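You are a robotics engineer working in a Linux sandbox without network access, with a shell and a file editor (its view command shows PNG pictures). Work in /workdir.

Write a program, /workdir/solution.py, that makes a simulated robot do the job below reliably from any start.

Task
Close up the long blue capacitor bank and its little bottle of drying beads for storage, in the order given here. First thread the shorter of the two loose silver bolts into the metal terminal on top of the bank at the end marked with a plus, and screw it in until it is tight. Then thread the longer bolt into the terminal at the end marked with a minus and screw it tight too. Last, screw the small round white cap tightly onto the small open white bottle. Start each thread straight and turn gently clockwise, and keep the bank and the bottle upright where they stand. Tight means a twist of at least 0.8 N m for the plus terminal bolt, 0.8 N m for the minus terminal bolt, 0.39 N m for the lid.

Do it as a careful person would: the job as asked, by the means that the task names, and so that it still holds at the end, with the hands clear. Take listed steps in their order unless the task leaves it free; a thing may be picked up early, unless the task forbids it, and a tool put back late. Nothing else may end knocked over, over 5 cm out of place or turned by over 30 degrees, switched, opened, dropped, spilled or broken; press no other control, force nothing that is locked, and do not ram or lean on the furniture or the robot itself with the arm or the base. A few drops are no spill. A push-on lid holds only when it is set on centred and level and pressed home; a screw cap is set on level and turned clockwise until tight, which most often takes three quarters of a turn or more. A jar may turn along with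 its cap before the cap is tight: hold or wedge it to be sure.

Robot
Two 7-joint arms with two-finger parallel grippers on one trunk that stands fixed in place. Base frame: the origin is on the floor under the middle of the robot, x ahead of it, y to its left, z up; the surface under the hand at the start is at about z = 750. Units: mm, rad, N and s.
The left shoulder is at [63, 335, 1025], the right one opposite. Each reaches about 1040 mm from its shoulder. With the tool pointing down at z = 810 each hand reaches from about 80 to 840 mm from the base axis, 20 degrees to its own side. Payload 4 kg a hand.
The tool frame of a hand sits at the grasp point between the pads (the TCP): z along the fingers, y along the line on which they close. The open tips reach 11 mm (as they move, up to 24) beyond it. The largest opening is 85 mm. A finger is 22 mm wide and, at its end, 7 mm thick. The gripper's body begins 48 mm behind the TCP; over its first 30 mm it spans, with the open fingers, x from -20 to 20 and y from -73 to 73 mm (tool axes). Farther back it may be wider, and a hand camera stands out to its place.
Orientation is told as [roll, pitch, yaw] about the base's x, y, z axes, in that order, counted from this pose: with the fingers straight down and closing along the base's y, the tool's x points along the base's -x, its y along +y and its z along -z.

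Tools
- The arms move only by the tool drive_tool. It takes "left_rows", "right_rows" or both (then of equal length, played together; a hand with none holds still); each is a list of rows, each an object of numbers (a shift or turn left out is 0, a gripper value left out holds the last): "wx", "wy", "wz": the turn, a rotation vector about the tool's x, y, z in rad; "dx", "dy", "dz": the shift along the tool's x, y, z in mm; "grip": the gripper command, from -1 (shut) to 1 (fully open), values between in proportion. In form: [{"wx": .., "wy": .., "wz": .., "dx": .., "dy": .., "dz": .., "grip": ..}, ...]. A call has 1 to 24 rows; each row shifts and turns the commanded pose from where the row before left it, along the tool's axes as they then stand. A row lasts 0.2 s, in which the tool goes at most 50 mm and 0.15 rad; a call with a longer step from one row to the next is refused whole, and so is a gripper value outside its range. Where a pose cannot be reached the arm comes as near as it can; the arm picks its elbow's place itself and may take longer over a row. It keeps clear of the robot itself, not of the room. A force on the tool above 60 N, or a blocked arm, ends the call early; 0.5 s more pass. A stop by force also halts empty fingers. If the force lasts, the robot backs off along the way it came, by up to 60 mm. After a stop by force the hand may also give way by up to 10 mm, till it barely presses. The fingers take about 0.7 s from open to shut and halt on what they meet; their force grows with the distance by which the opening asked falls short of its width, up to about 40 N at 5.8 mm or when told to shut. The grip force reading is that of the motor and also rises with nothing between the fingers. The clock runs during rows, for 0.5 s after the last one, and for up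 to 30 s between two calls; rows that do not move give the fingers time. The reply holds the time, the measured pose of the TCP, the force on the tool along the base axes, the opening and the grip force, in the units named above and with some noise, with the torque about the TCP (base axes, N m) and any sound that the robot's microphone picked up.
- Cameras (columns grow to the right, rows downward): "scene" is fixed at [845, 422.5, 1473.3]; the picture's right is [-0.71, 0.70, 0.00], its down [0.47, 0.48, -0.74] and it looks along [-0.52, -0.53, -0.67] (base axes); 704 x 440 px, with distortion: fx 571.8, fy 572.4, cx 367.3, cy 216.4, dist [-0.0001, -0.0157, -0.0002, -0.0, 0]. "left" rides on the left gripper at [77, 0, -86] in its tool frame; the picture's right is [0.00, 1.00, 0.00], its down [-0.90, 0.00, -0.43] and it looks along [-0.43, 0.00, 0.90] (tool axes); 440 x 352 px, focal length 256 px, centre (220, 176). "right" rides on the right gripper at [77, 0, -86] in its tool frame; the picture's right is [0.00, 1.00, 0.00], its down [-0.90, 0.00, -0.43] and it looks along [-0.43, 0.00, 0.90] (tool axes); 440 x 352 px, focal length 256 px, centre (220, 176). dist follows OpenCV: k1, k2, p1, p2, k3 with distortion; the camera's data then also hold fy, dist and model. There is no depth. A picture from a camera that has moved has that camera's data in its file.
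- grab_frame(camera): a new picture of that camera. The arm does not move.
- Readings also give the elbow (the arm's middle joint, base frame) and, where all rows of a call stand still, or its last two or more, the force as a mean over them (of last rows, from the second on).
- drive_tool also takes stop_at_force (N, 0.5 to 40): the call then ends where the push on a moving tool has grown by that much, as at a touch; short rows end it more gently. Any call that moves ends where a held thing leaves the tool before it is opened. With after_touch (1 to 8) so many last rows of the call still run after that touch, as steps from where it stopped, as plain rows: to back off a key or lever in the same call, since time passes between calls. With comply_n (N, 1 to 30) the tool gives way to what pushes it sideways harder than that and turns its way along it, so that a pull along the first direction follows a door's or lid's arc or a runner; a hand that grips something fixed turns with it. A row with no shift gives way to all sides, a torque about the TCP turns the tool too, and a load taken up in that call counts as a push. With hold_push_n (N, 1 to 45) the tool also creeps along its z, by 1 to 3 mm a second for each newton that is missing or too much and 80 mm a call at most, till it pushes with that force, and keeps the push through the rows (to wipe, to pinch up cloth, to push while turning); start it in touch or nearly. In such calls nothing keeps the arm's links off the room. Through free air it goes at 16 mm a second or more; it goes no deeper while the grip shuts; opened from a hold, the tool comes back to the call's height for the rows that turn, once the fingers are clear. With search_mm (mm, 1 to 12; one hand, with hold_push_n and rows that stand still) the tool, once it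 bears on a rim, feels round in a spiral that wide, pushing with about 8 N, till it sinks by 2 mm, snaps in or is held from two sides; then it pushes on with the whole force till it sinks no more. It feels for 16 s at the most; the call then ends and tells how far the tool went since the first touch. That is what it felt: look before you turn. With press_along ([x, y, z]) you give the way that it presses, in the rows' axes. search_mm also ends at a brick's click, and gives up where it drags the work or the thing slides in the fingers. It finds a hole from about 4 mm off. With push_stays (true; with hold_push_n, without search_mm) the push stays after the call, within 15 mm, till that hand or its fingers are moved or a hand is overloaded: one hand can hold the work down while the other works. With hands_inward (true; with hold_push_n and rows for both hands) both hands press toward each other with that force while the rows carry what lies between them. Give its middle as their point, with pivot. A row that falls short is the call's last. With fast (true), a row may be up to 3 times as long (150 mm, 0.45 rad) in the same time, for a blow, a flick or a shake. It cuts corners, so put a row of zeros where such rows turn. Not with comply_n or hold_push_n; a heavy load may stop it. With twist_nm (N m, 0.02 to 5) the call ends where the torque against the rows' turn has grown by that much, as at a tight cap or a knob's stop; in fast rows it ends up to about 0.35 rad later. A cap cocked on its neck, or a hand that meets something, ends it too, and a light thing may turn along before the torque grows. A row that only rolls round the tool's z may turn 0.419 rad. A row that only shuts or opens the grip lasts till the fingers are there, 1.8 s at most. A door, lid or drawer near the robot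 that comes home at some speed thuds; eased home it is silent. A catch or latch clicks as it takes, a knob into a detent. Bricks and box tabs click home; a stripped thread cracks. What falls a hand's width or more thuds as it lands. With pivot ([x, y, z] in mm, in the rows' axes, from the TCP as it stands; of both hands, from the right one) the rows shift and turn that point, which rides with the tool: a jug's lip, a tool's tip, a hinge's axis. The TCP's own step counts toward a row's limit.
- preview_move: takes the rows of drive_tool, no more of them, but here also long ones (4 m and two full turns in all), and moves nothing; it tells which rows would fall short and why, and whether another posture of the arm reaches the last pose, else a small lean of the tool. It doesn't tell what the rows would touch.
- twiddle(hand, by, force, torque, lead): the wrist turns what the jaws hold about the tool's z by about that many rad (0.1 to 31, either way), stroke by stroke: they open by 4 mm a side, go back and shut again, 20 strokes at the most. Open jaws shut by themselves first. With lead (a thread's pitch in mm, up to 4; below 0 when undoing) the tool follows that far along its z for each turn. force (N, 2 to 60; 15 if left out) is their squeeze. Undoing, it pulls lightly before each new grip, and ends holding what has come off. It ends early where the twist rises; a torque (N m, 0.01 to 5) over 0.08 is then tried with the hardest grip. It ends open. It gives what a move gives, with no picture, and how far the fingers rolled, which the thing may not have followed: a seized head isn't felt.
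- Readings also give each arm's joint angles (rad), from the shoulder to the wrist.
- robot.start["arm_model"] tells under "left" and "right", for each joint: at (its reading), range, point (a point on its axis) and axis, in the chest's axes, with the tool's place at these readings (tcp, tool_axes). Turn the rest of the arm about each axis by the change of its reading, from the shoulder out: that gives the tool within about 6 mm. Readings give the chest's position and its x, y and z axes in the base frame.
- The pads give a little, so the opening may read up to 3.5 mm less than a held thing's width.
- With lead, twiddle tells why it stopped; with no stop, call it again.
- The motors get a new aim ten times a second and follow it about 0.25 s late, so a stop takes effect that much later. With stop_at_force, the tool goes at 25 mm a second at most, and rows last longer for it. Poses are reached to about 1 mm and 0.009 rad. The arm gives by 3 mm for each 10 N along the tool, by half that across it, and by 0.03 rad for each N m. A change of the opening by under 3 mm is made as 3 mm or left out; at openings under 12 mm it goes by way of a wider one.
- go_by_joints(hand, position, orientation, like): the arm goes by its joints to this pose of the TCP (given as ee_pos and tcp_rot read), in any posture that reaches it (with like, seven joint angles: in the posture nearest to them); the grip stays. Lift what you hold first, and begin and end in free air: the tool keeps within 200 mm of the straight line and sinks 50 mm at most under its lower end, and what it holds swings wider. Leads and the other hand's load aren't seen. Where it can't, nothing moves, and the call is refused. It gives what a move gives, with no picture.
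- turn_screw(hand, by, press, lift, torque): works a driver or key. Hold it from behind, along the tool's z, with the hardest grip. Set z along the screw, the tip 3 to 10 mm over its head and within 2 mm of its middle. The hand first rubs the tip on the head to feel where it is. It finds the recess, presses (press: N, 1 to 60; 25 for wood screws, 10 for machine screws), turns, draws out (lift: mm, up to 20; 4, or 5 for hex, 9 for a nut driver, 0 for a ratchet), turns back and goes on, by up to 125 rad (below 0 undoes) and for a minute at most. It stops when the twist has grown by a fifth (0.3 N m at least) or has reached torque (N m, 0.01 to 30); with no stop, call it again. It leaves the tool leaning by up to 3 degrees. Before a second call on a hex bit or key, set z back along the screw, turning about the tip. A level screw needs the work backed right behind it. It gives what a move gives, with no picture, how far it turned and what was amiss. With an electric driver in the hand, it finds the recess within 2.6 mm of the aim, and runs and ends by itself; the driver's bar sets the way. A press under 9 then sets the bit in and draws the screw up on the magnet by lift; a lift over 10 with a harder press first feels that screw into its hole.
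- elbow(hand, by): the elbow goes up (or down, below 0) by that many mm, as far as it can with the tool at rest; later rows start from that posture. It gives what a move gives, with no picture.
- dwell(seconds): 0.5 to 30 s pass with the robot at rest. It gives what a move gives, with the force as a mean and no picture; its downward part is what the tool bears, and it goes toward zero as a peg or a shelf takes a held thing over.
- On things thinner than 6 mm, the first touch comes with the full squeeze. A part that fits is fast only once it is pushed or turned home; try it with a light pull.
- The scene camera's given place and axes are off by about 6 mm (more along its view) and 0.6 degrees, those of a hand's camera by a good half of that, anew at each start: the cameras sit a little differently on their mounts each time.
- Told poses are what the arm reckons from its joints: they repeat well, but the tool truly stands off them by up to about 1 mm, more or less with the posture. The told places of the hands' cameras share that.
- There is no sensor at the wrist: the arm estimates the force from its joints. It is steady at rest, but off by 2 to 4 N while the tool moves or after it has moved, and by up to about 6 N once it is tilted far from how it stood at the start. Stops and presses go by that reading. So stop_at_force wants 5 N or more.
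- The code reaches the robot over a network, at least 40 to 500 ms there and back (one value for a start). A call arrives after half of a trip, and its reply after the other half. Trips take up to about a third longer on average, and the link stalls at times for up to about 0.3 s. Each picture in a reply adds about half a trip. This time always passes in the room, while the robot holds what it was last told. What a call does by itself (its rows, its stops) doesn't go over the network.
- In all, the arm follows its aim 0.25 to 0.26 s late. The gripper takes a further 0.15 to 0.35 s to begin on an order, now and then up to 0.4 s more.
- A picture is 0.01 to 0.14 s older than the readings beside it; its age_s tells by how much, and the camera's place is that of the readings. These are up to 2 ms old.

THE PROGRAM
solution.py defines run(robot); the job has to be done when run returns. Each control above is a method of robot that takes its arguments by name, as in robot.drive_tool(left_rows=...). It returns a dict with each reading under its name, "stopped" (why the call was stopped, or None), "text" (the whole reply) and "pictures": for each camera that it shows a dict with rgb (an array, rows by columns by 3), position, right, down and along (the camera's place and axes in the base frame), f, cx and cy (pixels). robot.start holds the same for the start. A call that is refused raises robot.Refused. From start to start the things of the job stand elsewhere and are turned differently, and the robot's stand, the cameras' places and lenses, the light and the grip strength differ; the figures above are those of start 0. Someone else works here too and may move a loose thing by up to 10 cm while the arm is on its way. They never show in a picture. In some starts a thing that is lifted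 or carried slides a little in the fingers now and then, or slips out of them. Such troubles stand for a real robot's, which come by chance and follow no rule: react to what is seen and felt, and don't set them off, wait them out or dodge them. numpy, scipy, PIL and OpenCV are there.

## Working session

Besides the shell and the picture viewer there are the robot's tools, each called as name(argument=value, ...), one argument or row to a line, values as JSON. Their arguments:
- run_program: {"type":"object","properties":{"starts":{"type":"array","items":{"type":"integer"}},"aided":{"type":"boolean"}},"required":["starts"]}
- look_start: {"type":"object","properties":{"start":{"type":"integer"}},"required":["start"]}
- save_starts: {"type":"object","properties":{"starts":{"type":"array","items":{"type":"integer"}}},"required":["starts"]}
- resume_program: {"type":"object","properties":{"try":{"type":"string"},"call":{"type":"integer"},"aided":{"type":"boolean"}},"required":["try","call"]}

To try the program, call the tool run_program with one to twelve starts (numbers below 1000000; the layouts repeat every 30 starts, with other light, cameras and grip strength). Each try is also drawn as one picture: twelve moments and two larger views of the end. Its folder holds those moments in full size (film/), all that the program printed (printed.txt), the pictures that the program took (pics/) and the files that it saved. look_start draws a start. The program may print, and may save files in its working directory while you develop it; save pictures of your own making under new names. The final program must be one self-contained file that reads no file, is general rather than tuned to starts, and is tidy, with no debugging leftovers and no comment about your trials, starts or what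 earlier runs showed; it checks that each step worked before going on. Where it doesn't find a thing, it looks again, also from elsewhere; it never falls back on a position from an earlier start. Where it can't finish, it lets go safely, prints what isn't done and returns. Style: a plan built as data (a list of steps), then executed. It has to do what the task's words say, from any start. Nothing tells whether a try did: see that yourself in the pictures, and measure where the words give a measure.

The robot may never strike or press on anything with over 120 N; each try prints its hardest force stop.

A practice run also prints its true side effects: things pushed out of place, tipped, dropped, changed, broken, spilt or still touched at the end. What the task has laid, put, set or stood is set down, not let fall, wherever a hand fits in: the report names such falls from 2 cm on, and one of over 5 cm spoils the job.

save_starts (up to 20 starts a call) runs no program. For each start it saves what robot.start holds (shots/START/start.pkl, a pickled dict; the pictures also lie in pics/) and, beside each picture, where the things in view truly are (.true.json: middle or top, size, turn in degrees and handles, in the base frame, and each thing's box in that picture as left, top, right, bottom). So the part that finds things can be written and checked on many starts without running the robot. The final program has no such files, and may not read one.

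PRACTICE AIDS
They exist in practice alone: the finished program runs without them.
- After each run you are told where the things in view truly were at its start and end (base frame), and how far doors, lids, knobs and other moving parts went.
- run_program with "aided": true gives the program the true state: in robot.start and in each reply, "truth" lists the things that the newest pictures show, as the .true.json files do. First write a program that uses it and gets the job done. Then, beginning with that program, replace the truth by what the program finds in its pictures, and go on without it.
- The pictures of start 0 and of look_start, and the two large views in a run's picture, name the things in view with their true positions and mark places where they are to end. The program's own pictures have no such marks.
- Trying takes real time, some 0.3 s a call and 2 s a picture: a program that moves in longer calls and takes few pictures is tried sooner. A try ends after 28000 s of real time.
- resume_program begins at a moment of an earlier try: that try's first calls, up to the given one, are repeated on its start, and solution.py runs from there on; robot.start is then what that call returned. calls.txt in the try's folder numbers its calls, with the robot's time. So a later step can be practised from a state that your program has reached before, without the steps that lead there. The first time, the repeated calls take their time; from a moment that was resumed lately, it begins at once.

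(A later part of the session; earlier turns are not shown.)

```bash
cd /workdir/dev; cat p_head.py p_arm.py
```

```text
"""Screw two bolts into a capacitor bank and a cap onto a bottle. Units: mm, rad, N, N m."""
import collections
import contextlib
import dataclasses
import functools
import itertools
import operator

import cv2
import numpy as np
from scipy.optimize import least_squares
from scipy.spatial.transform import Rotation

TABLE, NEAR_EDGE = 750.0, 130.0
MAP_MIDDLE, MAP_SPAN = np.array([560.0, 0.0, TABLE]), np.arange(-304, 305) * 2.5
BANK_TOP, BANK_RADIUS, SIGN_INWARD = TABLE + 140.0, 31.0, 49.0
TERMINAL_Z, TERMINAL_RADIUS, TERMINAL_SPAN = TABLE + 143.0, 11.0, 326.0
BOLT_LENGTH = {"short bolt": 52.0, "long bolt": 68.0}
WASHER_UP, WASHER_RADIUS, FLANGE_DOWN, FLANGE_RADIUS = 9.3, 14.0, 7.0, 8.6
BOLT_SPAN = {name: length - FLANGE_DOWN - WASHER_UP for name, length in BOLT_LENGTH.items()}
PITCH, THREAD_DEPTH, THREAD_TURNS = 1.25, 8.0, 6.1
SEAT_Z = TERMINAL_Z + WASHER_UP - THREAD_DEPTH
CAP_HEIGHT, CAP_RADIUS = 12.0, 15.3
MOUTH_Z, MOUTH_AXES, BOTTLE_AXES = TABLE + 64.0, (10.5, 7.0), (20.5, 14.0)
NECK_AXES, CAPPED_Z = (12.0, 8.7), MOUTH_Z + 6.5

WIDEST, FINGERTIP, PAD_HALF_WIDTH, WRIST_BACK, CAMERA = 85.0, 23.5, 11.0, 310.0, np.array([77.0, 0.0, -86.0])
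STRETCH, FARTHEST_LOOK, SLANT, STEEP = (258.0, 728.0), 640.0, 0.65, 0.2
BACK_OFF, SWING_HEIGHT = 70.0, TABLE + 310.0
BOLT_TWIST, CAP_TWIST, TRIES = 0.8, 0.39, 5
OUTLOOKS = ([(490, 420, 0), (330, 280, -90), (440, 230, 0), (600, 170, 0), (400, -20, -90)],
            [(490, -330, 0), (330, -280, 90), (440, -200, 0), (600, -130, 0), (400, -60, 90)])
TRUNK = [(np.array([x, y]), np.array([back, y]), 50.0, top)
         for x, back, y, top in [(20, -400, 0, 2000), (60, 60, 330, 1025), (60, 60, -330, 1025)]]
UP = np.array([0.0, 0.0, 1.0])
QUARTER = np.pi / 2
by_score = operator.itemgetter(0)


class Setback(Exception):
    """A step did not work out; it may be tried again."""


class OutOfReach(Setback):
    """An arm fell short of a pose."""


class Hopeless(Setback):
    """A step cannot be done from where the robot stands."""


def turn(vector):
    return Rotation.from_rotvec(vector).as_matrix()


def turn_of(matrix):
    return Rotation.from_matrix(matrix).as_rotvec()


def heading(angle):
    angle = np.asarray(angle, float)
    return np.stack([np.cos(angle), np.sin(angle), 0 * angle], -1)


def bearing(vector):
    return np.arctan2(vector[..., 1], vector[..., 0])


def at_height(point, z):
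    return np.array([point[0], point[1], z], float)


def apart(a, b):
    return np.hypot(a[0] - b[0], a[1] - b[1])


def wrap(angle):
    return (angle + np.pi) % (2 * np.pi) - np.pi


def ramp(value, zero, one):
    return np.clip((value - zero) / (one - zero), 0, 1)


def unit(vector):
    return vector / np.linalg.norm(vector)


def rigid(matrix):
    u, _, vt = np.linalg.svd(np.array(matrix, float))
    return u @ vt


def pointing(angle, dip=QUARTER):
    """Tool axes that point along a bearing, dip below level, with the camera above or ahead."""
    x = np.sin(dip) * heading(angle) + np.cos(dip) * UP
    z = np.cos(dip) * heading(angle) - np.sin(dip) * UP
    return np.stack([x, np.cross(z, x), z], -1)


BODY_BALLS = np.array(
    [(0, 51, -62, 17), (0, -51, -62, 17), (0, 0, -62, 20), (0, 0, -125, 42), (80, 0, -100, 24), (0, 0, -175, 46), (55, 0, -160, 30)]
    + [(43 * np.cos(t), 43 * np.sin(t), -92, 11) for t in np.arange(12) * np.pi / 6])
JOINT_FREEDOM = np.array([1, 1, 0.1, 1, 1, 1, 1])


def off_line(points, start, end):
    """Level offset of points from the line between start and end."""
    along, offset = np.subtract(end, start)[:2], points[..., :2] - start[:2]
    return offset - np.clip(offset @ along / (along @ along + 1e-9), 0, 1)[..., None] * along


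def beside(points, start, end):
    return np.linalg.norm(off_line(points, start, end), axis=-1)


def clearance(balls, posts, table=True):
    """Least gap between balls (x, y, z, radius) and upright posts and walls or the table."""
    gap = balls[..., 2] - (TABLE if table else -np.inf)
    for start, end, radius, top in posts:
        out, above = beside(balls, start, end) - radius, balls[..., 2] - top
        gap = np.minimum(gap, np.where((out > 0) & (above > 0), np.hypot(out, above), np.maximum(out, above)))
    return (gap - balls[..., 3]).min(-1)


def hand_balls(position, axes, opening):
    """Balls that fill the hand: first four for the fingers, then the body with its camera."""
    fingers = [(0, side * (opening / 2 + out), z, 11) for side in (1, -1) for out, z in [(-2, 8), (19, -23)]]
    balls = np.r_[fingers, BODY_BALLS]
    centres = position[..., None, :] + balls[:, :3] @ np.swapaxes(axes, -1, -2)
    return np.concatenate([centres, np.broadcast_to(balls[:, 3:], centres.shape[:-1] + (1,))], -1)


def roll_pitch_yaw(axes):
    return Rotation.from_matrix(axes @ np.diag([-1.0, 1.0, -1.0])).as_euler("xyz").tolist()


def row(shift=(0, 0, 0), rotation=(0, 0, 0)):
    return dict(zip(("dx", "dy", "dz", "wx", "wy", "wz"), map(float, (*shift, *rotation))))


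def grip_row(opening):
    return {"grip": float(np.clip(opening / 42.5 - 1, -1, 1))}


class Link:
    """The line to the robot, with the newest readings."""

    def __init__(self, robot):
        self.robot, self.readings = robot, robot.start

    def call(self, tool, **arguments):
        try:
            self.readings = getattr(self.robot, tool)(**arguments)
        except self.robot.Refused as reason:
            raise Setback(f"the robot refused: {reason}") from reason
        return self.readings

    def drive(self, rows, **options):
        """Play rows ({arm: rows}); tells whether the call was stopped early."""
        count = max(map(len, rows.values()))
        for first in range(0, count, 24):
            part = {f"{arm.name}_rows": (own + [{}] * (count - len(own)))[first:first + 24] for arm, own in rows.items()}
            if self.call("drive_tool", **part, **options)["stopped"]:
                return True
        return False


class Arm:
    """One arm with its joint model, its gripper and its camera."""

    def __init__(self, link, name):
        self.link, self.name, self.camera_error, self.load = link, name, np.zeros(6), None
        start = link.robot.start
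        model, chest, axes = start["arm_model"][name], np.array(start["chest position"]), np.array(start["chest axes"])
        self.rest, self.limits = np.array(model["at"]), np.array(model["range"]).T
        self.pivots, self.hinges = np.array(model["point"]) @ axes + chest, np.array(model["axis"]) @ axes
        self.rest_tcp, self.rest_axes = np.array(model["tcp"]) @ axes + chest, rigid(np.array(model["tool_axes"]) @ axes).T
        self.shoulder, self.spin = self.pivots[1], np.sign(self.hinges[6] @ self.rest_axes[:, 2])
        berth = np.array([480.0, 1.75 * self.shoulder[1], SWING_HEIGHT])
        self.berth = berth, pointing(self.facing(berth))

    def read(self, what):
        return np.array(self.link.readings[f"{self.name}_{what}"], float)

    @property
    def position(self):
        return self.read("ee_pos")

    @property
    def axes(self):
        return Rotation.from_euler("xyz", self.read("tcp_rot")).as_matrix() @ np.diag([-1.0, 1.0, -1.0])

    @property
    def opening(self):
        return float(self.read("opening"))

    @property
    def hanging(self):
        """How far a held thing may reach below the fingertips, should it slide."""
        return self.load.hanging if self.load else 0.0

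    def still_holds(self):
        return self.load is not None and self.opening > self.load.width - 5

    def check_load(self):
        if self.load and not self.still_holds():
            raise Setback(f"the {self.load.name} slipped from the fingers")

    def view(self):
        return View(self.link.robot.grab_frame(camera=self.name)["pictures"][self.name], self.camera_error)

    @property
    def angle(self):
        """The bearing of the camera's side of the hand."""
        return bearing(np.cross(self.axes[:, 1], -UP))

    def twist(self, point):
        """The clockwise torque that the hand puts on what it holds, about the upright line through point."""
        return self.read("wrist_torque")[2] + np.cross(self.position - point, self.read("contact_force"))[2] / 1000

    def facing(self, point):
        return bearing(point - self.shoulder)

    def ease(self, position, axes):
        """Zero for a pose out of reach, else about one: less if the arm has to stretch or fold far."""
        stretch = np.linalg.norm(position - WRIST_BACK * axes[..., 2] - self.shoulder, axis=-1)
        return ramp(stretch, STRETCH[0], 300) * (stretch < STRETCH[1]) * (1 - 0.1 * ramp(stretch, 450, STRETCH[1]))

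    def frames(self, joints):
        """TCP, tool axes, joint pivots and joint hinges for each row of joint angles."""
        rotation, shift, pivots, hinges = np.eye(3)[None], np.zeros((len(joints), 3)), [], []
        for pivot, hinge, angles in zip(self.pivots, self.hinges, (joints - self.rest).T):
            pivots.append(rotation @ pivot + shift)
            rotation = rotation @ turn(np.outer(angles, hinge))
            hinges.append(rotation @ hinge)
            shift = pivots[-1] - rotation @ pivot
        return rotation @ self.rest_tcp + shift, rotation @ self.rest_axes, np.stack(pivots, 1), np.stack(hinges, 1)

    def solve(self, positions, axes, joints, rounds=40):
        """Joint angles that reach the poses from the given ones, and which of them do."""
        for _ in range(rounds):
            tcp, tool, pivots, hinges = self.frames(joints)
            error = np.c_[(positions - tcp) / 400, turn_of(axes @ np.swapaxes(tool, 1, 2))]
            moves = np.concatenate([np.cross(hinges, tcp[:, None] - pivots) / 400, hinges], -1) * JOINT_FREEDOM[:, None]
            step = (moves @ np.linalg.solve(np.swapaxes(moves, 1, 2) @ moves + 0.002 * np.eye(6), error[..., None]))[..., 0]
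            step /= np.maximum(abs(step).max(1, keepdims=True) / 0.4, 1)
            joints = np.clip(joints + step * JOINT_FREEDOM, self.limits[0] + 0.04, self.limits[1] - 0.04)
        return joints, abs(error).max(1) < 0.004

    def follow(self, poses, scatter):
        """Joint angles along a series of poses, sought from a raised elbow, and which series are reached."""
        position, axes = poses[0]
        joints = scatter + [0, 0.6, 0, 1.6, 0, 0.6, 0]
        facing = self.facing(position - WRIST_BACK * axes[..., 2])
        joints[:, 0] -= self.spin * facing
        joints[:, 6] -= self.spin * wrap(bearing(np.cross(axes[..., 1], -UP)) - facing)
        series, reached = [], True
        for pose in poses:
            joints, there = self.solve(*pose, joints)
            reached = reached & there & (abs(joints - series[-1]).max(1) < 1.8 if series else True)
            series.append(joints)
        return series, reached

    def slack(self, series):
        return np.min([np.minimum(joints - self.limits[0], self.limits[1] - joints).min(1) for joints in series], 0)

    def link_balls(self, joints):
        """Balls that fill the upper arm, the forearm and the wrist."""
        pivots = self.frames(joints)[2]
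        centres = np.stack([pivots[:, i] + share * (pivots[:, j] - pivots[:, i])
                            for i, j, count in ((1, 3, 6), (3, 5, 5), (5, 6, 3)) for share in np.arange(count) / count][3:], 1)
        return np.concatenate([centres, np.full(centres.shape[:-1] + (1,), 50.0)], -1)

    def rows_to(self, position, axes, step=40.0):
        """Rows for a straight move; the wrist rolls the way that its last joint allows."""
        start, now = self.position, self.axes
        change = now.T @ axes
        roll = np.arctan2(change[1, 0] - change[0, 1], change[0, 0] + change[1, 1])
        swing = turn_of(change @ turn(-roll * UP))
        last = self.read("joint angles")[6] + self.spin * (roll - now[2, 2] * wrap(self.facing(position) - self.facing(start)))
        roll += self.spin * (wrap(last) - last)
        count = int(max(np.linalg.norm(position - start) / step, np.hypot(roll, np.linalg.norm(swing)) / 0.14)) + 1
        path = [now @ turn(swing * i / count) @ turn(roll * UP * i / count) for i in range(count + 1)]
        return [row(a.T @ (position - start) / count, turn_of(a.T @ b)) for a, b in zip(path, path[1:])]

    def rows_about(self, point, angle, sink=0.0, step=0.14):
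        """Rows that turn the tool clockwise about the upright line through point."""
        count = int(abs(angle) / step) + 1
        offset = self.position - point
        shift = turn(-angle / count * UP) @ offset - offset - sink / count * UP
        return [row(shift @ self.axes, -angle / count * UP @ self.axes)] * count

    def drive(self, rows, **options):
        return self.link.drive({self: rows}, **options)

    def turn_about(self, point, angle, sink=0.0, **options):
        """Turn clockwise about the upright line through point; gives how far the hand got."""
        before = self.angle
        self.drive(self.rows_about(point, angle, sink), **options)
        return wrap(before - self.angle - angle / 2) + angle / 2

    def move(self, position, axes=None, step=40.0, within=None, **options):
        """Go straight to a pose; with within, correct until the TCP is that near."""
        axes = self.axes if axes is None else axes
        for _ in range(4):
            if self.drive(self.rows_to(position, axes, step) + [{}], **options):
                raise Setback(f"the {self.name} hand was {self.link.readings['stopped']}")
            miss = np.linalg.norm(self.position - position)
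            if miss < (within or 4.0):
                break
        if miss > 8:
            raise OutOfReach(f"the {self.name} hand cannot reach {np.round(position)}")

    def feel_down(self, most, force=5.0):
        """Go down until the fingertips, or what they hold, meet something; tells whether they did."""
        self.check_load()
        count = min(int(most), 24)
        touched = self.drive([row(-most / count * UP @ self.axes)] * count, stop_at_force=force)
        self.check_load()
        return touched

    def touch_down(self, most):
        if not self.feel_down(most):
            raise Setback(f"the {self.name} hand met nothing on its way down")

    def rise(self, height):
        count = int(height / 10) + 1
        self.drive([row(height / count * UP @ self.axes)] * count + [{}])

    def grip(self, opening):
        self.drive([grip_row(opening), {}, {}])
        return self.opening

    def take(self, what, width, tolerance=2.5):
        if abs(self.grip(0) - width) > tolerance:
            raise Setback(f"the {self.name} hand missed the {what}")

    def let_go(self):
        held, self.load = self.load, None
        if held or self.read("grasp_force") > 5 or self.opening < 5:
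            self.grip(self.opening + 14)

    def swing_to(self, position, axes, joints):
        """Change over to a planned posture in free air; tells whether the robot did."""
        try:
            self.link.call("go_by_joints", hand=self.name, position=position.tolist(),
                           orientation=roll_pitch_yaw(axes), like=joints.tolist())
        except Setback:
            return False
        return np.linalg.norm(self.position - position) < 15

    def swing_above(self, way):
        return self.swing_to(at_height(way.position, SWING_HEIGHT), way.axes, way.joints)

    def swing_upright(self, position, axes):
        """Go to a pose in free air with the elbow raised, where all joints have room."""
        joints = self.follow([(position[None], axes[None])], np.zeros((1, 7)))[0][0][0]
        if abs(joints - self.read("joint angles")).max() < 0.9 or not self.swing_to(position, axes, joints):
            self.move(position, axes)

    def withdraw(self):
        """Back out along the fingers, go up, and return to the berth."""
        self.move(self.position - 40 * self.axes[:, 2])
        self.move(at_height(self.position, SWING_HEIGHT))
        self.swing_upright(*self.berth)
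```

```bash
cd /workdir; sed -n 150,420p runs/057_start339/calls.txt | awk '{printf "%s:%s:%s ", $1,$2,substr($4,1,2)} END{print ""}' | fold -w 200; grep -l "left the tool\|slipped" runs/*/printed.txt | wc -l; for f in $(grep -l "left the tool\|slipped" runs/0[3-5]*/printed.txt); do echo $f $(grep -c "^Could.*\(left the tool\|slipped\)" $f); done
```

```text
150:440.3:gr 151:445.9:dr 152:446.1:gr 153:448.2:dr 154:448.4:gr 155:453.9:dr 156:454.1:gr 157:469.8:dr 158:471.3:dr 159:471.4:gr 160:477.0:dr 161:477.1:gr 162:478.8:dr 163:480.8:dr 164:481.0:gr 165:4
86.6:dr 166:486.8:gr 167:492.9:dr 168:494.3:dr 169:494.5:gr 170:500.1:dr 171:500.2:gr 172:524.5:dr 173:527.6:dr 174:528.7:dr 175:530.7:dr 176:537.4:go 177:548.1:dr 178:549.2:dr 179:550.2:dr 180:552.7:
dr 181:554.6:dr 182:556.0:dr 183:558.3:dr 184:560.7:go 185:562.4:dr 186:563.8:dr 187:568.1:dr 188:569.8:dr 189:571.1:dr 190:573.3:dr 191:578.7:go 192:582.2:dr 193:583.3:dr 194:585.1:dr 195:585.3:gr 19
6:586.5:dr 197:591.9:dr 198:593.0:dr 199:593.2:gr 200:614.8:dr 201:620.1:dr 202:621.2:dr 203:623.3:dr 204:626.7:go 205:637.6:dr 206:638.7:dr 207:639.8:dr 208:642.2:dr 209:644.1:dr 210:645.3:dr 211:647
.0:dr 212:648.8:dr 213:651.7:dr 214:652.8:dr 215:655.2:dr 216:655.4:gr 217:658.8:dr 218:658.9:gr 219:662.2:dr 220:662.4:gr 221:664.5:dr 222:664.7:gr 223:668.0:dr 224:668.2:gr 225:672.9:dr 226:674.0:dr
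 227:676.1:dr 228:678.2:dr 229:678.3:gr 230:681.7:dr 231:681.8:gr 232:685.2:dr 233:685.4:gr 234:687.3:dr 235:687.5:gr 236:690.8:dr 237:691.0:gr 238:722.5:dr 239:723.5:dr 240:726.6:dr 241:726.8:gr 242:
732.4:dr 243:732.6:gr 244:749.0:dr 245:750.2:dr 246:751.3:dr 247:755.0:dr 248:756.2:dr 249:756.4:gr 250:757.8:dr 251:763.2:dr 252:764.5:dr 253:764.6:gr 254:770.6:dr 255:771.8:dr 256:772.0:gr 257:777.6
:dr 258:777.8:gr 259:779.2:dr 260:781.5:dr 261:781.6:gr 262:787.2:dr 263:787.3:gr 264:811.4:dr 265:812.9:dr 266:813.1:gr 267:814.2:dr 268:819.7:dr 269:820.8:dr 270:820.9:gr 271:844.9:dr 272:850.3:dr 2
73:851.4:dr 274:853.5:dr 275:858.3:go 276:869.3:dr 277:870.4:dr 278:872.9:dr 279:873.9:dr 280:875.0:dr 281:876.8:dr 282:878.1:dr 283:879.8:dr 284:881.6:dr 285:884.5:dr 286:887.9:go 287:889.6:dr 288:88
9.7:gr 289:893.0:dr 290:893.2:gr 291:896.6:dr 292:896.7:gr 293:898.8:dr 294:899.0:gr 295:902.3:dr 296:902.5:gr 297:906.4:dr 298:907.5:dr 299:910.0:dr 300:912.1:dr 301:912.3:gr 302:915.6:dr 303:915.8:g
r 304:919.2:dr 305:919.3:gr 306:921.3:dr 307:921.5:gr 308:924.8:dr 309:925.0:gr 310:955.9:dr 311:957.0:dr 312:960.1:dr 313:960.2:gr 314:965.9:dr 315:966.0:gr 316:982.3:dr 317:983.6:dr 318:984.7:dr 319
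:988.5:dr 320:989.8:dr 321:989.9:gr 322:991.5:dr 323:996.9:dr 324:998.2:dr 325:998.3:gr 326:1004.0:dr 327:1005.3:dr 328:1005.4:gr 329:1011.0:dr 330:1011.2:gr 331:1012.6:dr 332:1014.5:dr 333:1014.6:gr 
334:1020.2:dr 335:1020.4:gr 336:1042.8:dr 337:1043.0:gr 338:1048.7:dr 339:1048.8:gr 340:1050.6:dr 341:1052.2:dr 342:1052.3:gr 343:1053.5:dr 344:1059.0:dr 345:1060.0:dr 346:1060.2:gr 347:1065.8:dr 348:
1071.3:dr 349:1072.4:dr 350:1072.5:gr 351:1073.7:dr 352:1079.2:dr 353:1080.2:dr 354:1080.4:gr 355:1108.0:dr 356:1112.6:dr 357:1113.7:dr 358:1115.9:dr 359:1120.0:go 360:1130.9:dr 361:1133.6:dr 362:1134
.6:dr 363:1136.3:dr 364:1137.8:dr 365:1140.0:dr 366:1144.1:go 367:1145.8:dr 368:1148.7:dr 369:1149.8:dr 370:1151.7:dr 371:1151.8:gr 372:1155.3:dr 373:1155.4:gr 374:1158.8:dr 375:1158.9:gr 376:1160.9:d
r 377:1161.0:gr 378:1164.4:dr 379:1164.5:gr 380:1169.5:dr 381:1177.1:go 382:1179.3:dr 383:1181.6:dr 384:1181.8:gr 385:1185.1:dr 386:1185.3:gr 387:1188.7:dr 388:1188.8:gr 389:1190.8:dr 390:1191.0:gr 39
1:1194.3:dr 392:1194.5:gr 393:1220.8:dr 394:1228.0:go 395:1231.0:dr 396:1231.2:gr 397:1236.8:dr 398:1236.9:gr 399:1254.6:dr 400:1255.8:dr 401:1256.9:dr 402:1260.6:dr 403:1262.0:dr 404:1262.2:gr 405:12
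67.8:dr 406:1267.9:gr 407:1273.6:dr 408:1274.8:dr 409:1275.0:gr 410:1280.6:dr 411:1280.7:gr 412:1282.3:dr 413:1284.2:dr 414:1284.4:gr 415:1290.0:dr 416:1290.1:gr 417:1315.7:dr 418:1317.1:dr 419:1317.3
:gr 420:1318.8:dr 
36
runs/035_start90/printed.txt 2
runs/035_start91/printed.txt 1
runs/048_start230/printed.txt 1
runs/048_start231/printed.txt 1
runs/048_start233/printed.txt 1
runs/048_start234/printed.txt 1
runs/048_start235/printed.txt 1
runs/049_start230/printed.txt 2
runs/049_start233/printed.txt 2
runs/049_start234/printed.txt 2
runs/049_start236/printed.txt 2
runs/049_start238/printed.txt 4
runs/051_start253/printed.txt 0
runs/052_start270/printed.txt 3
runs/052_start272/printed.txt 1
runs/052_start274/printed.txt 1
runs/052_start275/printed.txt 1
runs/052_start279/printed.txt 2
runs/052_start282/printed.txt 2
runs/052_start291/printed.txt 3
runs/053_start238/printed.txt 2
runs/053_start253/printed.txt 2
runs/053_start270/printed.txt 3
runs/053_start272/printed.txt 1
runs/053_start274/printed.txt 2
runs/053_start291/printed.txt 2
runs/054_start253/printed.txt 2
runs/054_start272/printed.txt 4
runs/054_start274/printed.txt 2
runs/054_start286/printed.txt 2
runs/054_start291/printed.txt 1
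runs/054_start293/printed.txt 2
runs/055_start328/printed.txt 4
runs/055_start329/printed.txt 2
runs/057_start339/printed.txt 5
```

```bash
cd /workdir/dev; cat mk.sh final.sh; ls; cat p_dbg.py 2>/dev/null | head -80
```

```text
#!/bin/bash
cd /workdir/dev; cat p_head.py p_see.py p_fit.py p_find.py p_arm.py p_plan.py p_table.py p_job.py d_truth.py "$@" > ../solution.py
#!/bin/bash
cd /workdir/dev; cat p_head.py p_see.py p_fit.py p_find.py p_arm.py p_plan.py p_table.py p_job.py | grep -v '#D$' | python -c "
import sys,re
t=sys.stdin.read()
t=re.sub(r'\n+(?=(class |def |@dataclasses))', '\n\n\n', t).replace('@dataclasses.dataclass\n\n\n','@dataclasses.dataclass\n')
t=re.sub(r'(\n    [^\n]*)\n+(?=[A-Z][A-Za-z_]+ = )(?=BODY_BALLS|KINDS|Reach|Step)', r'\1\n\n\n', t)
open('../solution.py','w').write(t)"
python - <<'P'
import ast,collections,re
t=open('/workdir/solution.py').read(); tree=ast.parse(t)
loads=collections.Counter(n.id for n in ast.walk(tree) if isinstance(n,ast.Name) and isinstance(n.ctx,ast.Load))
attrs=collections.Counter(n.attr for n in ast.walk(tree) if isinstance(n,ast.Attribute) and isinstance(n.ctx,ast.Load))
import builtins
defs=set(dir(builtins))
for n in ast.walk(tree):
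    if isinstance(n,(ast.FunctionDef,ast.ClassDef)):
        defs.add(n.name)
        if not loads[n.name] and not attrs[n.name] and n.name not in('run','__init__'): print('unused def',n.name)
    if isinstance(n,ast.arg): defs.add(n.arg)
    if isinstance(n,ast.Name) and isinstance(n.ctx,ast.Store):
        defs.add(n.id)
        if not loads[n.id] and n.id!='_': print('unused name',n.id)
    if isinstance(n,ast.alias):
        defs.add(n.asname or n.name)
        if not loads[n.asname or n.name]: print('unused import',n.name)
    if isinstance(n,ast.ExceptHandler): defs.add(n.name)
print('undefined',set(loads)-defs)
for f in ast.walk(tree):
    if isinstance(f,ast.FunctionDef):
        l={n.id for n in ast.walk(f) if isinstance(n,ast.Name) and isinstance(n.ctx,ast.Load)}
        s={n.id for n in ast.walk(f) if isinstance(n,ast.Name) and isinstance(n.ctx,ast.Store)}|{a.arg for a in f.args.args}
        if s-l-{'_','self'}: print('unused local',f.name,s-l-{'_','self'})
print(len(t.split('\n')),'lines; longest',max(map(len,t.split('\n'))), 'over 130:',sum(len(l)>130 for l in t.split('\n')))
P
bak
bak2
bak3
bak4
bak5
bak6
bak7
base0.py
bot.pkl
ch1.py
ch2.py
ch3.py
common.py
d_truth.py
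e1.py
e10.py
e11.py
e12.py
e13.py
e14.py
e2.py
e20.py
e21.py
e22.py
e23.py
e24.py
e25.py
e3.py
e30.py
e31.py
e32.py
e33.py
e4.py
e40.py
e41.py
e42.py
e43.py
e44.py
e48.py
e5.py
e50.py
e51.py
e6.py
e7.py
e8.py
e9.py
ed.py
final.sh
held.pkl
ident.py
kin0.py
kk.sh
lib.py
lying.pkl
m1.py
m2.py
mk.sh
mkbot.py
mkheld.py
mont.py
old_job.py
old_job2.py
p_arm.py
p_find.py
p_fit.py
p_head.py
p_job.py
p_plan.py
p_see.py
p_table.py
pv.py
sc0.png
sc12.png
sc18.png
sc24.png
sc6.png
sumry.sh
t.png
t1.py
t10.py
t11.py
t12.py
t13.py
t14.py
t15.py
t16.py
t17.py
t18.py
t19.py
t2.py
t20.py
t21.py
t22.py
t23.py
t24.py
t25.py
t26.py
t27.py
t28.py
t29.py
t3.py
t30.py
t31.py
t32.py
t33.py
t34.py
t35.py
t36.py
t4.py
t40.py
t41.py
t42.py
t43.py
t44.py
t45.py
t46.py
t5.py
t50.py
t51.py
t6.py
t7.py
t8.py
t9.py
tw.py
tw2.py
v40.py
v41.py
v42.py
v46.py
v48.py
v51.py
vis0.py
```

```bash
cd /workdir/dev; cat p_plan.py p_table.py
```

```text
@dataclasses.dataclass
class Load:
    """A thing in the fingers: its centre is told in the tool's axes, and righting turns these so that it hangs upright."""

    name: str
    width: float
    hanging: float
    origin: tuple
    centre: np.ndarray
    righting: np.ndarray

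    def allow_for(self, swing, axes):
        """Note a held bolt's swing about its flange, seen with the tool at axes; tells whether it was enough to matter."""
        if np.linalg.norm(swing) < 0.05:
            return False
        self.centre = self.centre + BOLT_SPAN[self.name] * (UP - turn(swing) @ UP) @ axes
        self.righting = self.righting @ turn(-swing @ axes)
        return True


Reach = collections.namedtuple("Reach", "merit arm offset axes depth")
Slant = collections.namedtuple("Slant", "merit point joints position axes")
Lean = collections.namedtuple("Lean", "dip stroke favour")
Hold = collections.namedtuple("Hold", "dip past low swing opening passing")
Turning = collections.namedtuple("Turning", "first stroke dip favour")
Stance = collections.namedtuple("Stance", "merit holder turner hold angle joints turning gateway")

HAND_COLUMN = np.array([(0, 0, 0, 40), (0, 0, 100, 105), (0, 0, 200, 70), (0, 0, WRIST_BACK, 60)])
LEANS = [Lean(QUARTER, np.pi, 1.0)] + [Lean(QUARTER - lean, 2 * np.pi / 3, 0.9 - 0.5 * lean) for lean in (0.15, 0.3, 0.45, 0.6)]
GRIP_DEPTHS = [(24.0, 1.0), (16.0, 0.5), (8.0, 0.2)]
WASHER_HOLDS = [(Hold(dip=np.radians(10), past=6.0, low=BANK_TOP + 1, swing=swing, opening=40.0, passing=TABLE + 200), liking)
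                for swing, liking in [(0.46, 1.0), (0.37, 0.2), (0.25, 0.04)]]
BOTTLE_HOLD = Hold(dip=np.radians(10), past=10.0, low=TABLE + 27, swing=0.0, opening=51.0, passing=TABLE + 230)
WASHER_WAYS = [(hold, [Turning(first, hold.swing, dip, favour * liking) for first in (QUARTER, -QUARTER)
                       for dip, favour in [(QUARTER, 1.0), (QUARTER - 0.1, 0.5)]]) for hold, liking in WASHER_HOLDS]
CAP_TURNINGS = [Turning(first, stroke, QUARTER, favour * (1 - 0.1 * abs(first - stroke / 2)))
                for stroke, favour in [(QUARTER, 1.0), (QUARTER / 2, 0.6)]
                for first in np.linspace(stroke - 2.2, 2.2, 9)]


def side_pose(point, angle, hold, back=0.0, lift=0.0):
    """Pose of a nearly level hand whose lowest pad corner lies a little past the axis at point."""
    axes = pointing(angle, hold.dip)
    corner = at_height(point, hold.low + lift) + (hold.past - back) * heading(angle)
    return corner - axes @ [-PAD_HALF_WIDTH, 0, FINGERTIP], axes


def tips_at(point, angle, dip=QUARTER):
    """Pose of a hand from above whose shut fingertips are at point."""
    axes = pointing(angle, dip)
    return point - FINGERTIP * axes[..., 2], axes


def gap_between(balls, others):
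    offsets = balls[..., :, None, :3] - others[..., None, :, :3]
    return (np.linalg.norm(offsets, axis=-1) - balls[..., :, None, 3] - others[..., None, :, 3]).min((-1, -2))


def reach_down(arm, posts, place, rise, depth, dip, opening):
    """The roomiest way to bring the pads, to a depth, round a point that is rise above place, with place in sight."""
    aside = np.radians(np.arange(-150, 151, 10))
    axes = pointing(arm.facing(place) + aside, dip)
    offsets = rise * UP + (depth - FINGERTIP) * axes[..., 2]
    room = clearance(hand_balls(place + offsets, axes, opening), posts, table=False)
    sight_line = place + np.linspace(0, 1, 9)[:, None] * (offsets + axes @ CAMERA + (depth + 15) * UP)[:, None]
    in_sight = clearance(np.pad(sight_line, [(0, 0), (0, 0), (0, 1)]), posts, table=False)
    merits = ramp(room, 0, 15) * ramp(in_sight, 4, 14) * (1 - 0.05 * abs(aside)) * (1 + 0.1 * ramp(room, 15, 40))
    merits *= arm.ease(place + offsets, axes) * arm.ease(at_height(place, TABLE + 230), axes)
    best = merits.argmax()
    return Reach(merits[best], arm, offsets[best], axes[best], depth)


def leans(arms, point):
    """Merit, arm and lean of each way to turn something from above with the fingertips at point."""
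    return [(lean.favour * arm.ease(*tips_at(point, arm.facing(point) + np.array([0, lean.stroke / 2]), lean.dip)).min(), arm, lean)
            for arm in arms for lean in LEANS]


def gateway(turner, point, angle, height, obstacles):
    """Merit and place of the better spot beside the holding hand by which the upper one comes and goes."""
    found = []
    for side in (QUARTER, -QUARTER):
        place = at_height(point + 130 * heading(angle + side), height)
        path = np.pad(np.linspace(turner.berth[0], place, 12), [(0, 0), (0, 1)])
        gap = gap_between(np.vstack(path[:, None] + HAND_COLUMN), obstacles)
        found.append((ramp(gap, 0, 30) * turner.ease(place, pointing(0.0)) * (1 - apart(place, turner.berth[0]) / 1e4), place))
    return max(found, key=by_score)


def postures(arm, posts, poses, opening, resting=0):
    """Merit of each series of poses from a posture of its own; then that posture, and balls for the arm and the hand."""
    scatter = np.random.default_rng(0).uniform(-1, 1, (len(poses[0][0]), 7)) * [0.6, 0.3, 1.2, 0.2, 2.5, 1.5, 2.5]
    joints, reached = arm.follow(poses, scatter)
    links = np.stack([arm.link_balls(posture) for posture in joints], 1)
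    hands = np.stack([hand_balls(*pose, opening) for pose in poses], 1)
    merits = np.clip([reached, clearance(hands[..., resting:, :], posts, table=False).min(1) / 8,
                      clearance(links, posts).min(1) / 50, arm.slack(joints) / 0.4,
                      ramp(arm.frames(joints[2])[2][:, 3, 2], TABLE + 150, TABLE + 450)], 0, 1).prod(0)
    return merits, joints[0], links, hands


def slanted_reach(arm, posts, point, held, angles, dip, opening=36.0):
    """The best way to bring a point that is told in the tool's axes as held down to point, at a dip and at one of the bearings."""
    axes = pointing(np.resize(angles, 120 + 10 * np.size(angles)), dip)
    position = point - axes @ held
    poses = [(position + (SWING_HEIGHT - position[0, 2]) * UP, axes), (position - 40 * axes[..., 2], axes), (position, axes)]
    merits, joints, _, _ = postures(arm, posts, poses, opening)
    best = merits.argmax()
    return Slant(merits[best], point, joints[best], position[best], axes[best])


def side_holds(holder, posts, point, hold):
    """Merit, bearing and first posture of each way to hold from the side, with balls for its arm and hand."""
    angles = np.repeat(np.arange(60) * np.pi / 30, 12)
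    poses = [side_pose(point, angles, hold, BACK_OFF, SWING_HEIGHT - hold.low), side_pose(point, angles, hold, BACK_OFF),
             side_pose(point, angles, hold), side_pose(point, angles - hold.swing, hold)]
    merits, joints, links, hands = postures(holder, posts, poses, hold.opening, resting=4 if hold.low > BANK_TOP else 0)
    best = (np.argsort(-merits.reshape(60, -1), 1)[:, :3] + 12 * np.arange(60)[:, None]).ravel()
    return [(merits[i], angles[i], joints[i], links[i, 2:], hands[i, 2]) for i in best if merits[i] > 0.01]


def top_holds(turner, posts, point, dip):
    """Merit of reaching point from above at each of 60 bearings, with balls for the arm and the hand."""
    bearings = np.arange(60) * np.pi / 30
    pose = tips_at(np.tile(point, (60, 1)), bearings, dip)
    (joints,), reached = turner.follow([pose], np.zeros((60, 7)))
    hands, links = hand_balls(*pose, 40.0), turner.link_balls(joints)
    room = clearance(hands[:, 4 if point[2] > BANK_TOP else 0:], posts, table=False)
    reached = reached * turner.ease(at_height(point, max(point[2], TABLE + 160)), pose[1])
    return reached * ramp(abs(wrap(bearings - turner.facing(point))), 3.0, 2.0) * ramp(room, 0, 8), links, hands


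def stances(arms, posts, point, hold, turnings, liking=np.ones_like):
    """Ways for one hand to hold from the side while the other turns from above at point, best first."""
    found = []
    for holder, turner in (arms, arms[::-1]):
        above = {dip: top_holds(turner, posts, point, dip) for dip in {turning.dip for turning in turnings}}
        for merit, angle, joints, links, hand in side_holds(holder, posts, point, hold):
            passage, spot = gateway(turner, point, angle, hold.passing, np.vstack([*links, hand, [*(point + 45 * UP), 20]]))
            for turning in turnings:
                ease, upper_links, upper_hand = above[turning.dip]
                swept = np.rint((angle + turning.first - np.linspace(0, turning.stroke, 9)) * 30 / np.pi).astype(int) % 60
                upper = np.r_[upper_links[swept[4]], upper_hand[swept[4]]]
                between = min(gap_between(links, upper).min(), gap_between(hand, upper_links[swept[4]]))
                total = merit * passage * turning.favour * ease[swept].min() * ramp(between, 0, 70) * liking(angle)
                found.append(Stance(total, holder, turner, hold, angle, joints, turning, spot))
    return sorted((stance for stance in found if stance.merit > 0.002), key=lambda stance: -stance.merit)


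class Table:
    """What is known of the things on the table, and how the arms get about among them and look at them."""

    def __init__(self, robot):
        self.link = Link(robot)
        self.arms = Arm(self.link, "left"), Arm(self.link, "right")
        self.places, self.mounted, self.homes, self.lost, self.lying = {}, {}, {}, {}, {}
        self.clutter, self.pictures, self.first_bare, self.surveys, self.bottle_lie = [], [], None, 0, 0.0

    def other(self, arm):
        return self.arms[arm is self.arms[0]]

    def posts(self, without=()):
        """What stands on the table, as upright posts and walls: start, end, radius, top."""
        sizes = {name: (WASHER_RADIUS, length - WASHER_UP) for name, length in BOLT_LENGTH.items()}
        sizes.update(cap=(CAP_RADIUS, 0.0), bottle=(BOTTLE_AXES[0], 10.0))
        places = {**self.places, **{name: self.places[base] + WASHER_UP * UP for name, base in self.mounted.items()}}
        posts = [(places[name], places[name], radius, places[name][2] + rise)
                 for name, (radius, rise) in sizes.items() if name in places and name not in without]
        if "plus" in places:
            unseen = max(BOLT_LENGTH.get(name, 0.0) for name in ["bank", *self.lost])
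            posts.append((places["plus"], places["minus"], BANK_RADIUS, TERMINAL_Z + unseen))
        return posts + ([] if "clutter" in without else [(point, point, 8.0, TABLE + 110) for point in self.clutter])

    def floor(self, start, end):
        """The lowest TCP height at which an empty upright hand passes from start to end."""
        path = np.linspace(start, end, 20)
        tops = [top for a, b, radius, top in self.posts() if beside(path, a, b).min() < radius + 110]
        return max(tops + [TABLE + 70 if "plus" in self.places else TERMINAL_Z]) + FINGERTIP + 12

    def travel(self, arm, position, axes, **options):
        """Up, across and down."""
        height = self.floor(arm.position, position) + arm.hanging
        if arm.position[2] < height - 3:
            arm.move(at_height(arm.position, height))
        if position[2] < height - 3:
            arm.move(at_height(position, height), axes)
        arm.move(position, axes, **options)

    def park(self, arm):
        if apart(arm.position, arm.berth[0]) > 20:
            with contextlib.suppress(OutOfReach):
                self.travel(arm, *arm.berth)
            arm.swing_upright(*arm.berth)

    def views(self):
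        return [View(picture, arm.camera_error) for arm, picture in self.pictures]

    def look(self, arm):
        """A new view past wide open fingers, kept for the search for things."""
        if arm.opening < WIDEST - 5:
            arm.grip(WIDEST)
        view = arm.view()
        self.pictures.append((arm, view.picture))
        return view

    def look_closely(self, point, slant, arm=None, low=False):
        """Two views of point from either side. Near the bank they run along its wall; low ones are taken from beside it."""
        arm = arm or min(self.arms, key=lambda arm: apart(arm.shoulder, point))
        self.park(self.other(arm))
        away, views = off_line(point, self.places["plus"], self.places["minus"]), []
        angle = bearing(away) if BANK_RADIUS < np.linalg.norm(away) < 160 else arm.facing(point) + 0.5 * np.sin(self.surveys - 1)
        beside_wall = at_height(point + max(0, BANK_RADIUS + 100 - np.linalg.norm(away)) * heading(angle), TABLE + 130)
        for side in (-1, 1):
            axes = pointing(angle + side * QUARTER)
            for above in [beside_wall] * low + [at_height(point, self.floor(point, point) + 25)]:
                place = above + (slant * (above[2] - CAMERA[2] - point[2]) - CAMERA[0]) * axes[:, 0]
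                place += min(0, FARTHEST_LOOK - apart(place, arm.shoulder)) * heading(arm.facing(place))
                if arm.ease(place, axes) and clearance(hand_balls(place, axes, WIDEST), self.posts() + TRUNK) > 15:
                    break
            with contextlib.suppress(OutOfReach):
                self.travel(arm, place, axes)
            views.append(self.look(arm))
        return views

    def survey(self):
        """Take pictures from high above; each further survey takes them from other places."""
        self.pictures = []
        if not self.surveys:
            for arm in self.arms:
                self.pictures.append((arm, self.link.robot.start["pictures"][arm.name]))
                arm.swing_upright(*arm.berth)
        shift = min(self.surveys, 1) * heading(2.4 * self.surveys)
        self.surveys += 1
        for arm, outlooks in zip(self.arms, OUTLOOKS):
            self.park(self.other(arm))
            for x, y, degrees in outlooks:
                with contextlib.suppress(OutOfReach):
                    self.travel(arm, [x, y, SWING_HEIGHT + 10] + 40 * shift, pointing(np.radians(degrees) + 0.5 * shift[1]))
                self.look(arm)

    def find_cap(self):
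        """Find the cap on the table or, once it has been handled, on the bottle."""
        views = self.views()
        score, place = max(candidates(views, "cap") + [(0.0, None)], key=by_score)
        say("  cap", score, place)  #D
        if score > 0.35:
            self.places["cap"] = place
            self.mounted.pop("cap", None)
            self.lost.pop("cap", None)
        elif "cap" not in self.places and "cap" not in self.mounted:
            if "bottle" not in self.places or support(views, "capped bottle", at_height(self.places["bottle"], CAPPED_Z)) < 0.25:
                raise Setback("the cap is not to be seen")
            self.mounted["cap"] = "bottle"

    def calibrate(self, hand):
        """Find how a hand's camera sits on its mount by looking at the cap from six sides."""
        arm = self.arms[hand == "right"]
        self.park(self.other(arm))
        cap, views, centres = self.places["cap"], [], []
        for side, back, aside, rise in [(1, 60, 0, 120), (1, 10, -60, 0), (1, 10, 60, 0), (-1, 10, -60, 0), (-1, 10, 60, 0), (-1, 60, 0, 120)]:
            axes = pointing(arm.facing(cap) + side * QUARTER)
            self.travel(arm, at_height(cap - axes @ [back, aside, 0], self.floor(cap, cap) + rise), axes)
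            views.append(self.look(arm))
            centres.append(sight(views[-1], "cap", cap, 25, CAP_RADIUS))
        error, cap, misfit = mount_error(views, centres)
        say("CAL", hand, error * [1, 1, 1, 1000, 1000, 1000], cap, misfit)  #D
        if misfit > 1.0:
            raise Setback("the sightings of the cap disagree")
        arm.camera_error, self.places["cap"] = error, cap

    def find_bank(self):
        """Find both terminals; once their signs are known, each keeps the name of the nearer old place."""
        views, known = self.views(), [self.places[end] for end in ("plus", "minus") if end in self.places]
        found = candidates(views, "terminal") + (candidates(views, "washer") if known else [])
        say("  bank", [(round(float(s), 2), p.round().tolist()) for s, p in found if s > 0.12])  #D
        pairs = [(one * two, a, b) for one, a in found for two, b in found
                 if min(one, two) > 0.15 and abs(apart(a, b) - TERMINAL_SPAN) < 8
                 and (not known or apart(a, known[0]) < apart(b, known[0]))]
        if pairs:
            ends = max(pairs, key=by_score)[1:]
            if not known or max(map(apart, ends, known)) > 4:
                self.places["plus"], self.places["minus"] = (at_height(end, TERMINAL_Z) for end in ends)
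        elif not any(score > 0.3 and apart(place, end) < 4 for score, place in found for end in known):
            raise Setback("the bank's terminals are not to be seen")

    def read_signs(self):
        ends = [self.places["plus"], self.places["minus"]]
        bars = [cross_bar(self.look_closely(end, 0.55), end, other) for end, other in (ends, ends[::-1])]
        say("  signs", np.array(bars))  #D
        if max(bars) < 0.35 or min(bars) > 0.5 * max(bars):
            raise Setback("the signs on the bank cannot be told apart")
        self.places["plus"], self.places["minus"] = ends if bars[0] > bars[1] else ends[::-1]

    def find_bottle(self):
        """Try the likeliest spots, and the bottle's last known place."""
        views, capped = self.views(), "cap" in self.mounted
        found = [bottle_match(views, place, capped) for place in spots(views, "capped bottle" if capped else "bottle")]
        say("  bottles", sorted([(round(float(s), 2), p[:2].round().tolist()) for s, p, _ in found], reverse=True)[:3])  #D
        likely = [place for score, place, _ in sorted(found, key=by_score, reverse=True)[:3] if score > 0.1]
        if not any(map(self.bottle_at, likely + [place for name, place in self.places.items() if name == "bottle"])):
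            raise Setback("the bottle is not to be seen")

    def bottle_at(self, place):
        """Look from close by whether the bottle is at place; if so, note where and how it stands."""
        score, mouth, lie = bottle_match(self.look_closely(place, STEEP), place, "cap" in self.mounted)
        say("  bottle", place, score, mouth, np.degrees(lie))  #D
        if score > 0.35:
            self.places["bottle"], self.bottle_lie = mouth, lie
        return score > 0.35

    def look_where_lost(self, name):
        """Take pictures on both sides of where a thing left the fingers."""
        if name in self.lost:
            across = np.cross(UP, unit(self.places["plus"] - self.places["minus"]))
            for side in (-70, 70):
                self.look_closely(at_height(self.lost[name], TABLE) + side * across, SLANT)

    def bolt_spots(self, views, bolt):
        """Whether it would stand there, and the points to try for a bolt: upright on the table and, once work has begun, otherwise."""
        def ranked(points, z, search):
            found = [bolt_match(views, at_height(point, z), BOLT_LENGTH[bolt], search=search)[:2] for point in points]
            return distinct([match for match in found if match[0] > 0.11], 12)

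        yield True, ranked(spots(views, "bolt"), TABLE, 8)
        if self.homes:
            yield False, fresh_spots(self.first_bare, views, self.lost.get(bolt, self.homes[bolt]))
            yield True, ranked(np.linspace(self.places["plus"], self.places["minus"], 8), BANK_TOP, 25)

    def vacant(self, foot):
        """Whether a loose bolt may be at foot: not where something else is known to be."""
        if any(apart(foot, start) < 25 for start, end, _, _ in self.posts(["clutter"]) if start is end):
            return False
        from_wall = beside(foot, self.places["plus"], self.places["minus"]) - BANK_RADIUS
        if from_wall < 40:
            return from_wall > -3 or foot[2] > TABLE
        return not self.homes or self.first_bare[table_cells(foot, 15)].mean() > 0.4

    def find_bolt(self, bolt):
        """Find a bolt by its outline."""
        if bolt in self.mounted:
            return
        self.places.pop(bolt, None)
        self.look_where_lost(bolt)
        for upright, feet in self.bolt_spots(self.views(), bolt):
            if any(self.bolt_at(bolt, foot, upright) for foot in list(filter(self.vacant, feet))[:4]):
                return
        raise Setback(f"the {bolt} is not to be seen")

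    def bolt_at(self, bolt, foot, upright):
        """Look from close by whether this bolt, not the one of the other length, is at foot; if so, note where and how."""
        views = self.look_closely(foot, SLANT) if upright else self.look_closely(foot, STEEP, low=True)
        matches = {name: bolt_match(views, foot, length, upright, 8 if upright else 45) for name, length in BOLT_LENGTH.items()}
        say("  " + bolt, upright, foot, {k: round(float(v[0]), 2) for k, v in matches.items()})  #D
        score, foot, axis = matches.pop(bolt)
        least = max(0.22 if upright and foot[2] < BANK_TOP else 0.27, matches.popitem()[1][0] + (0.08 if upright else 0.03))
        if score < least or score < 0.35 and not self.vacant(foot):
            return False
        if upright and np.mean([fit_outline(view, foot + WASHER_UP * UP, 3, WASHER_RADIUS)[1] for view in views]) < 0.3:
            return False
        self.places[bolt], self.lying[bolt] = foot + WASHER_UP * UP, axis
        self.lost.pop(bolt, None)
        if upright:
            del self.lying[bolt]
        return True

    def find_clutter(self):
        """Note where other things stand and, the first time, where the bolts do and where the table is bare but for them."""
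        if not self.homes:
            self.homes = {bolt: self.places[bolt] for bolt in BOLT_LENGTH}
            self.first_bare = np.any([bare_table(self.views())[1], *(table_cells(home, 50) for home in self.homes.values())], 0)
        points = other_things(self.views(), self.places.get("cap", self.places["bottle"]))
        for start, end, radius, _ in self.posts(["clutter"]):
            points = points[beside(points, start, end) > radius + 42]
        self.clutter = list(points)
        say("  clutter", len(points), {k: v.round(1).tolist() for k, v in self.places.items()})  #D
```

```bash
cd /workdir/dev; cat d_truth.py; cat sumry.sh; mkdir -p bak8; cp p_*.py bak8/; cp ../solution.py bak8/solution_057.py; ./mk.sh
```

```text
import pickle
LOG=open('log.txt','w') if __name__!='lib' else None
def truth_places(job):
    T={}
    for t in job.link.robot.start.get('truth',[]): T[t['name']]=t
    for o in job.raw:
        for t in o.get('truth',[]): T[t['name']]=t
    b=T['supercapacitor bank']; u=heading(np.radians(b['yaw'])); c=np.array(b['centre'])
    job.places={'plus':at_height(c-159.2*u,893),'minus':at_height(c+166.8*u,893),'short bolt':at_height(T['plus terminal bolt']['centre'],759.3),'long bolt':at_height(T['minus terminal bolt']['centre'],759.3),'cap':at_height(T['lid']['centre'],762),'bottle':at_height(T['silica gel bottle']['centre'],814)}
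    return T
def hook(job,robot):
    job.raw=[]; g=robot.grab_frame
    class P:
        def __getattr__(s,k): return getattr(robot,k)
        def grab_frame(s,camera):
            o=g(camera=camera); job.raw.append(o); return o
    job.link.robot=P()
    c=job.link.call; f=open('trace.txt','w')
    def call(tool,**k):
        try: o=c(tool,**k)
        except Setback as e: print('REFUSED',tool,k if tool!='drive_tool' else '',str(e)[:400],file=f,flush=True); raise
        for h in ('left','right'):
            if h+'_rows' in k or k.get('hand')==h:
                print(o['t'],tool[:5],h[0],len(k.get(h+'_rows',[])),o[h+'_ee_pos'],np.round(np.degrees(o[h+'_tcp_rot'])).astype(int).tolist(),np.round(o[h+'_joint angles'],1).tolist(),'el',np.round(o[h+'_elbow']).astype(int).tolist(),'F',o[h+'_contact_force'],o[h+'_opening'],(o['stopped'] or '')[:90],extra(o) or '',file=f,flush=True)
        return o
    job.link.call=call
def st(arm,tag): say(tag,arm.position,'yaw',np.degrees(arm.read('tcp_rot')),'F',arm.read('contact_force'),'T',arm.read('wrist_torque'),arm.opening,(arm.link.readings['stopped'] or '')[:20], extra(arm.link.readings))
def extra(o): return [l for l in o['text'].split('\n') if l and not l.startswith(('stops so far','left_','right_','chest','t:','left joints allow','right joints allow','stopped'))]
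def tr(job,cam,*names):
    o=job.link.robot.grab_frame(camera=cam)
    for t in o.get('truth',[]):
        if any(n in t['name'] for n in names): say('      truth',t['name'],t['centre'],t.get('yaw'),t.get('tilt'))
def verbose(job,*arms):
    c=job.link.call
    def call(tool,**k):
        o=c(tool,**k)
        for a in arms: st(a,'    . '+a.name[0])
        return o
    job.link.call=call

def say(*a):
    print(*[np.round(x, 2).tolist() if isinstance(x, np.ndarray) else round(float(x), 2) if isinstance(x, float) else x for x in a], file=LOG, flush=True)
def yaws(job, arm):
    if 'truth' not in job.link.robot.start: return np.zeros(5)
    names=['plus terminal bolt','minus terminal bolt','supercapacitor bank','lid','silica gel bottle']
    T={t['name']:t for t in job.link.robot.grab_frame(camera=arm.name).get('truth',[])}
    return np.array([T[n]['yaw'] if n in T else np.nan for n in names])

SHOTS=[]
def keep(job,arm,label,**more):
    o=job.link.robot.grab_frame(camera=arm.name); p=dict(o['pictures'][arm.name])
    p['png']=cv2.imencode('.png',np.asarray(p.pop('rgb')))[1]
    T={t['name']:t for t in o.get('truth',[])}
    SHOTS.append(dict(label=label,picture=p,error=arm.camera_error,position=arm.position,axes=arm.axes,truth=T,arm=arm.name,centre=arm.load and arm.load.centre,**more))
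    pickle.dump(SHOTS,open('data.pkl','wb'))
    return T
#!/bin/bash
cd /workdir/runs; for d in $1_start*; do echo "== $d $(grep -E "SETBACK|touch slid|bottle turned|ahead" $d/log.txt | sed -E 's/\[[^]]*\] yaw.*//' | awk '{printf "%s|", $0}' | sed -E 's/ +/ /g' | cut -c1-420) slips:$(grep -c 'left the tool' $d/trace.txt)"; done
python /workdir/dev/tw.py $1 | sed -E 's/strokes \[[^]]*\] //; s/idle.*//; s/\.0//g; s/, /,/g'
```

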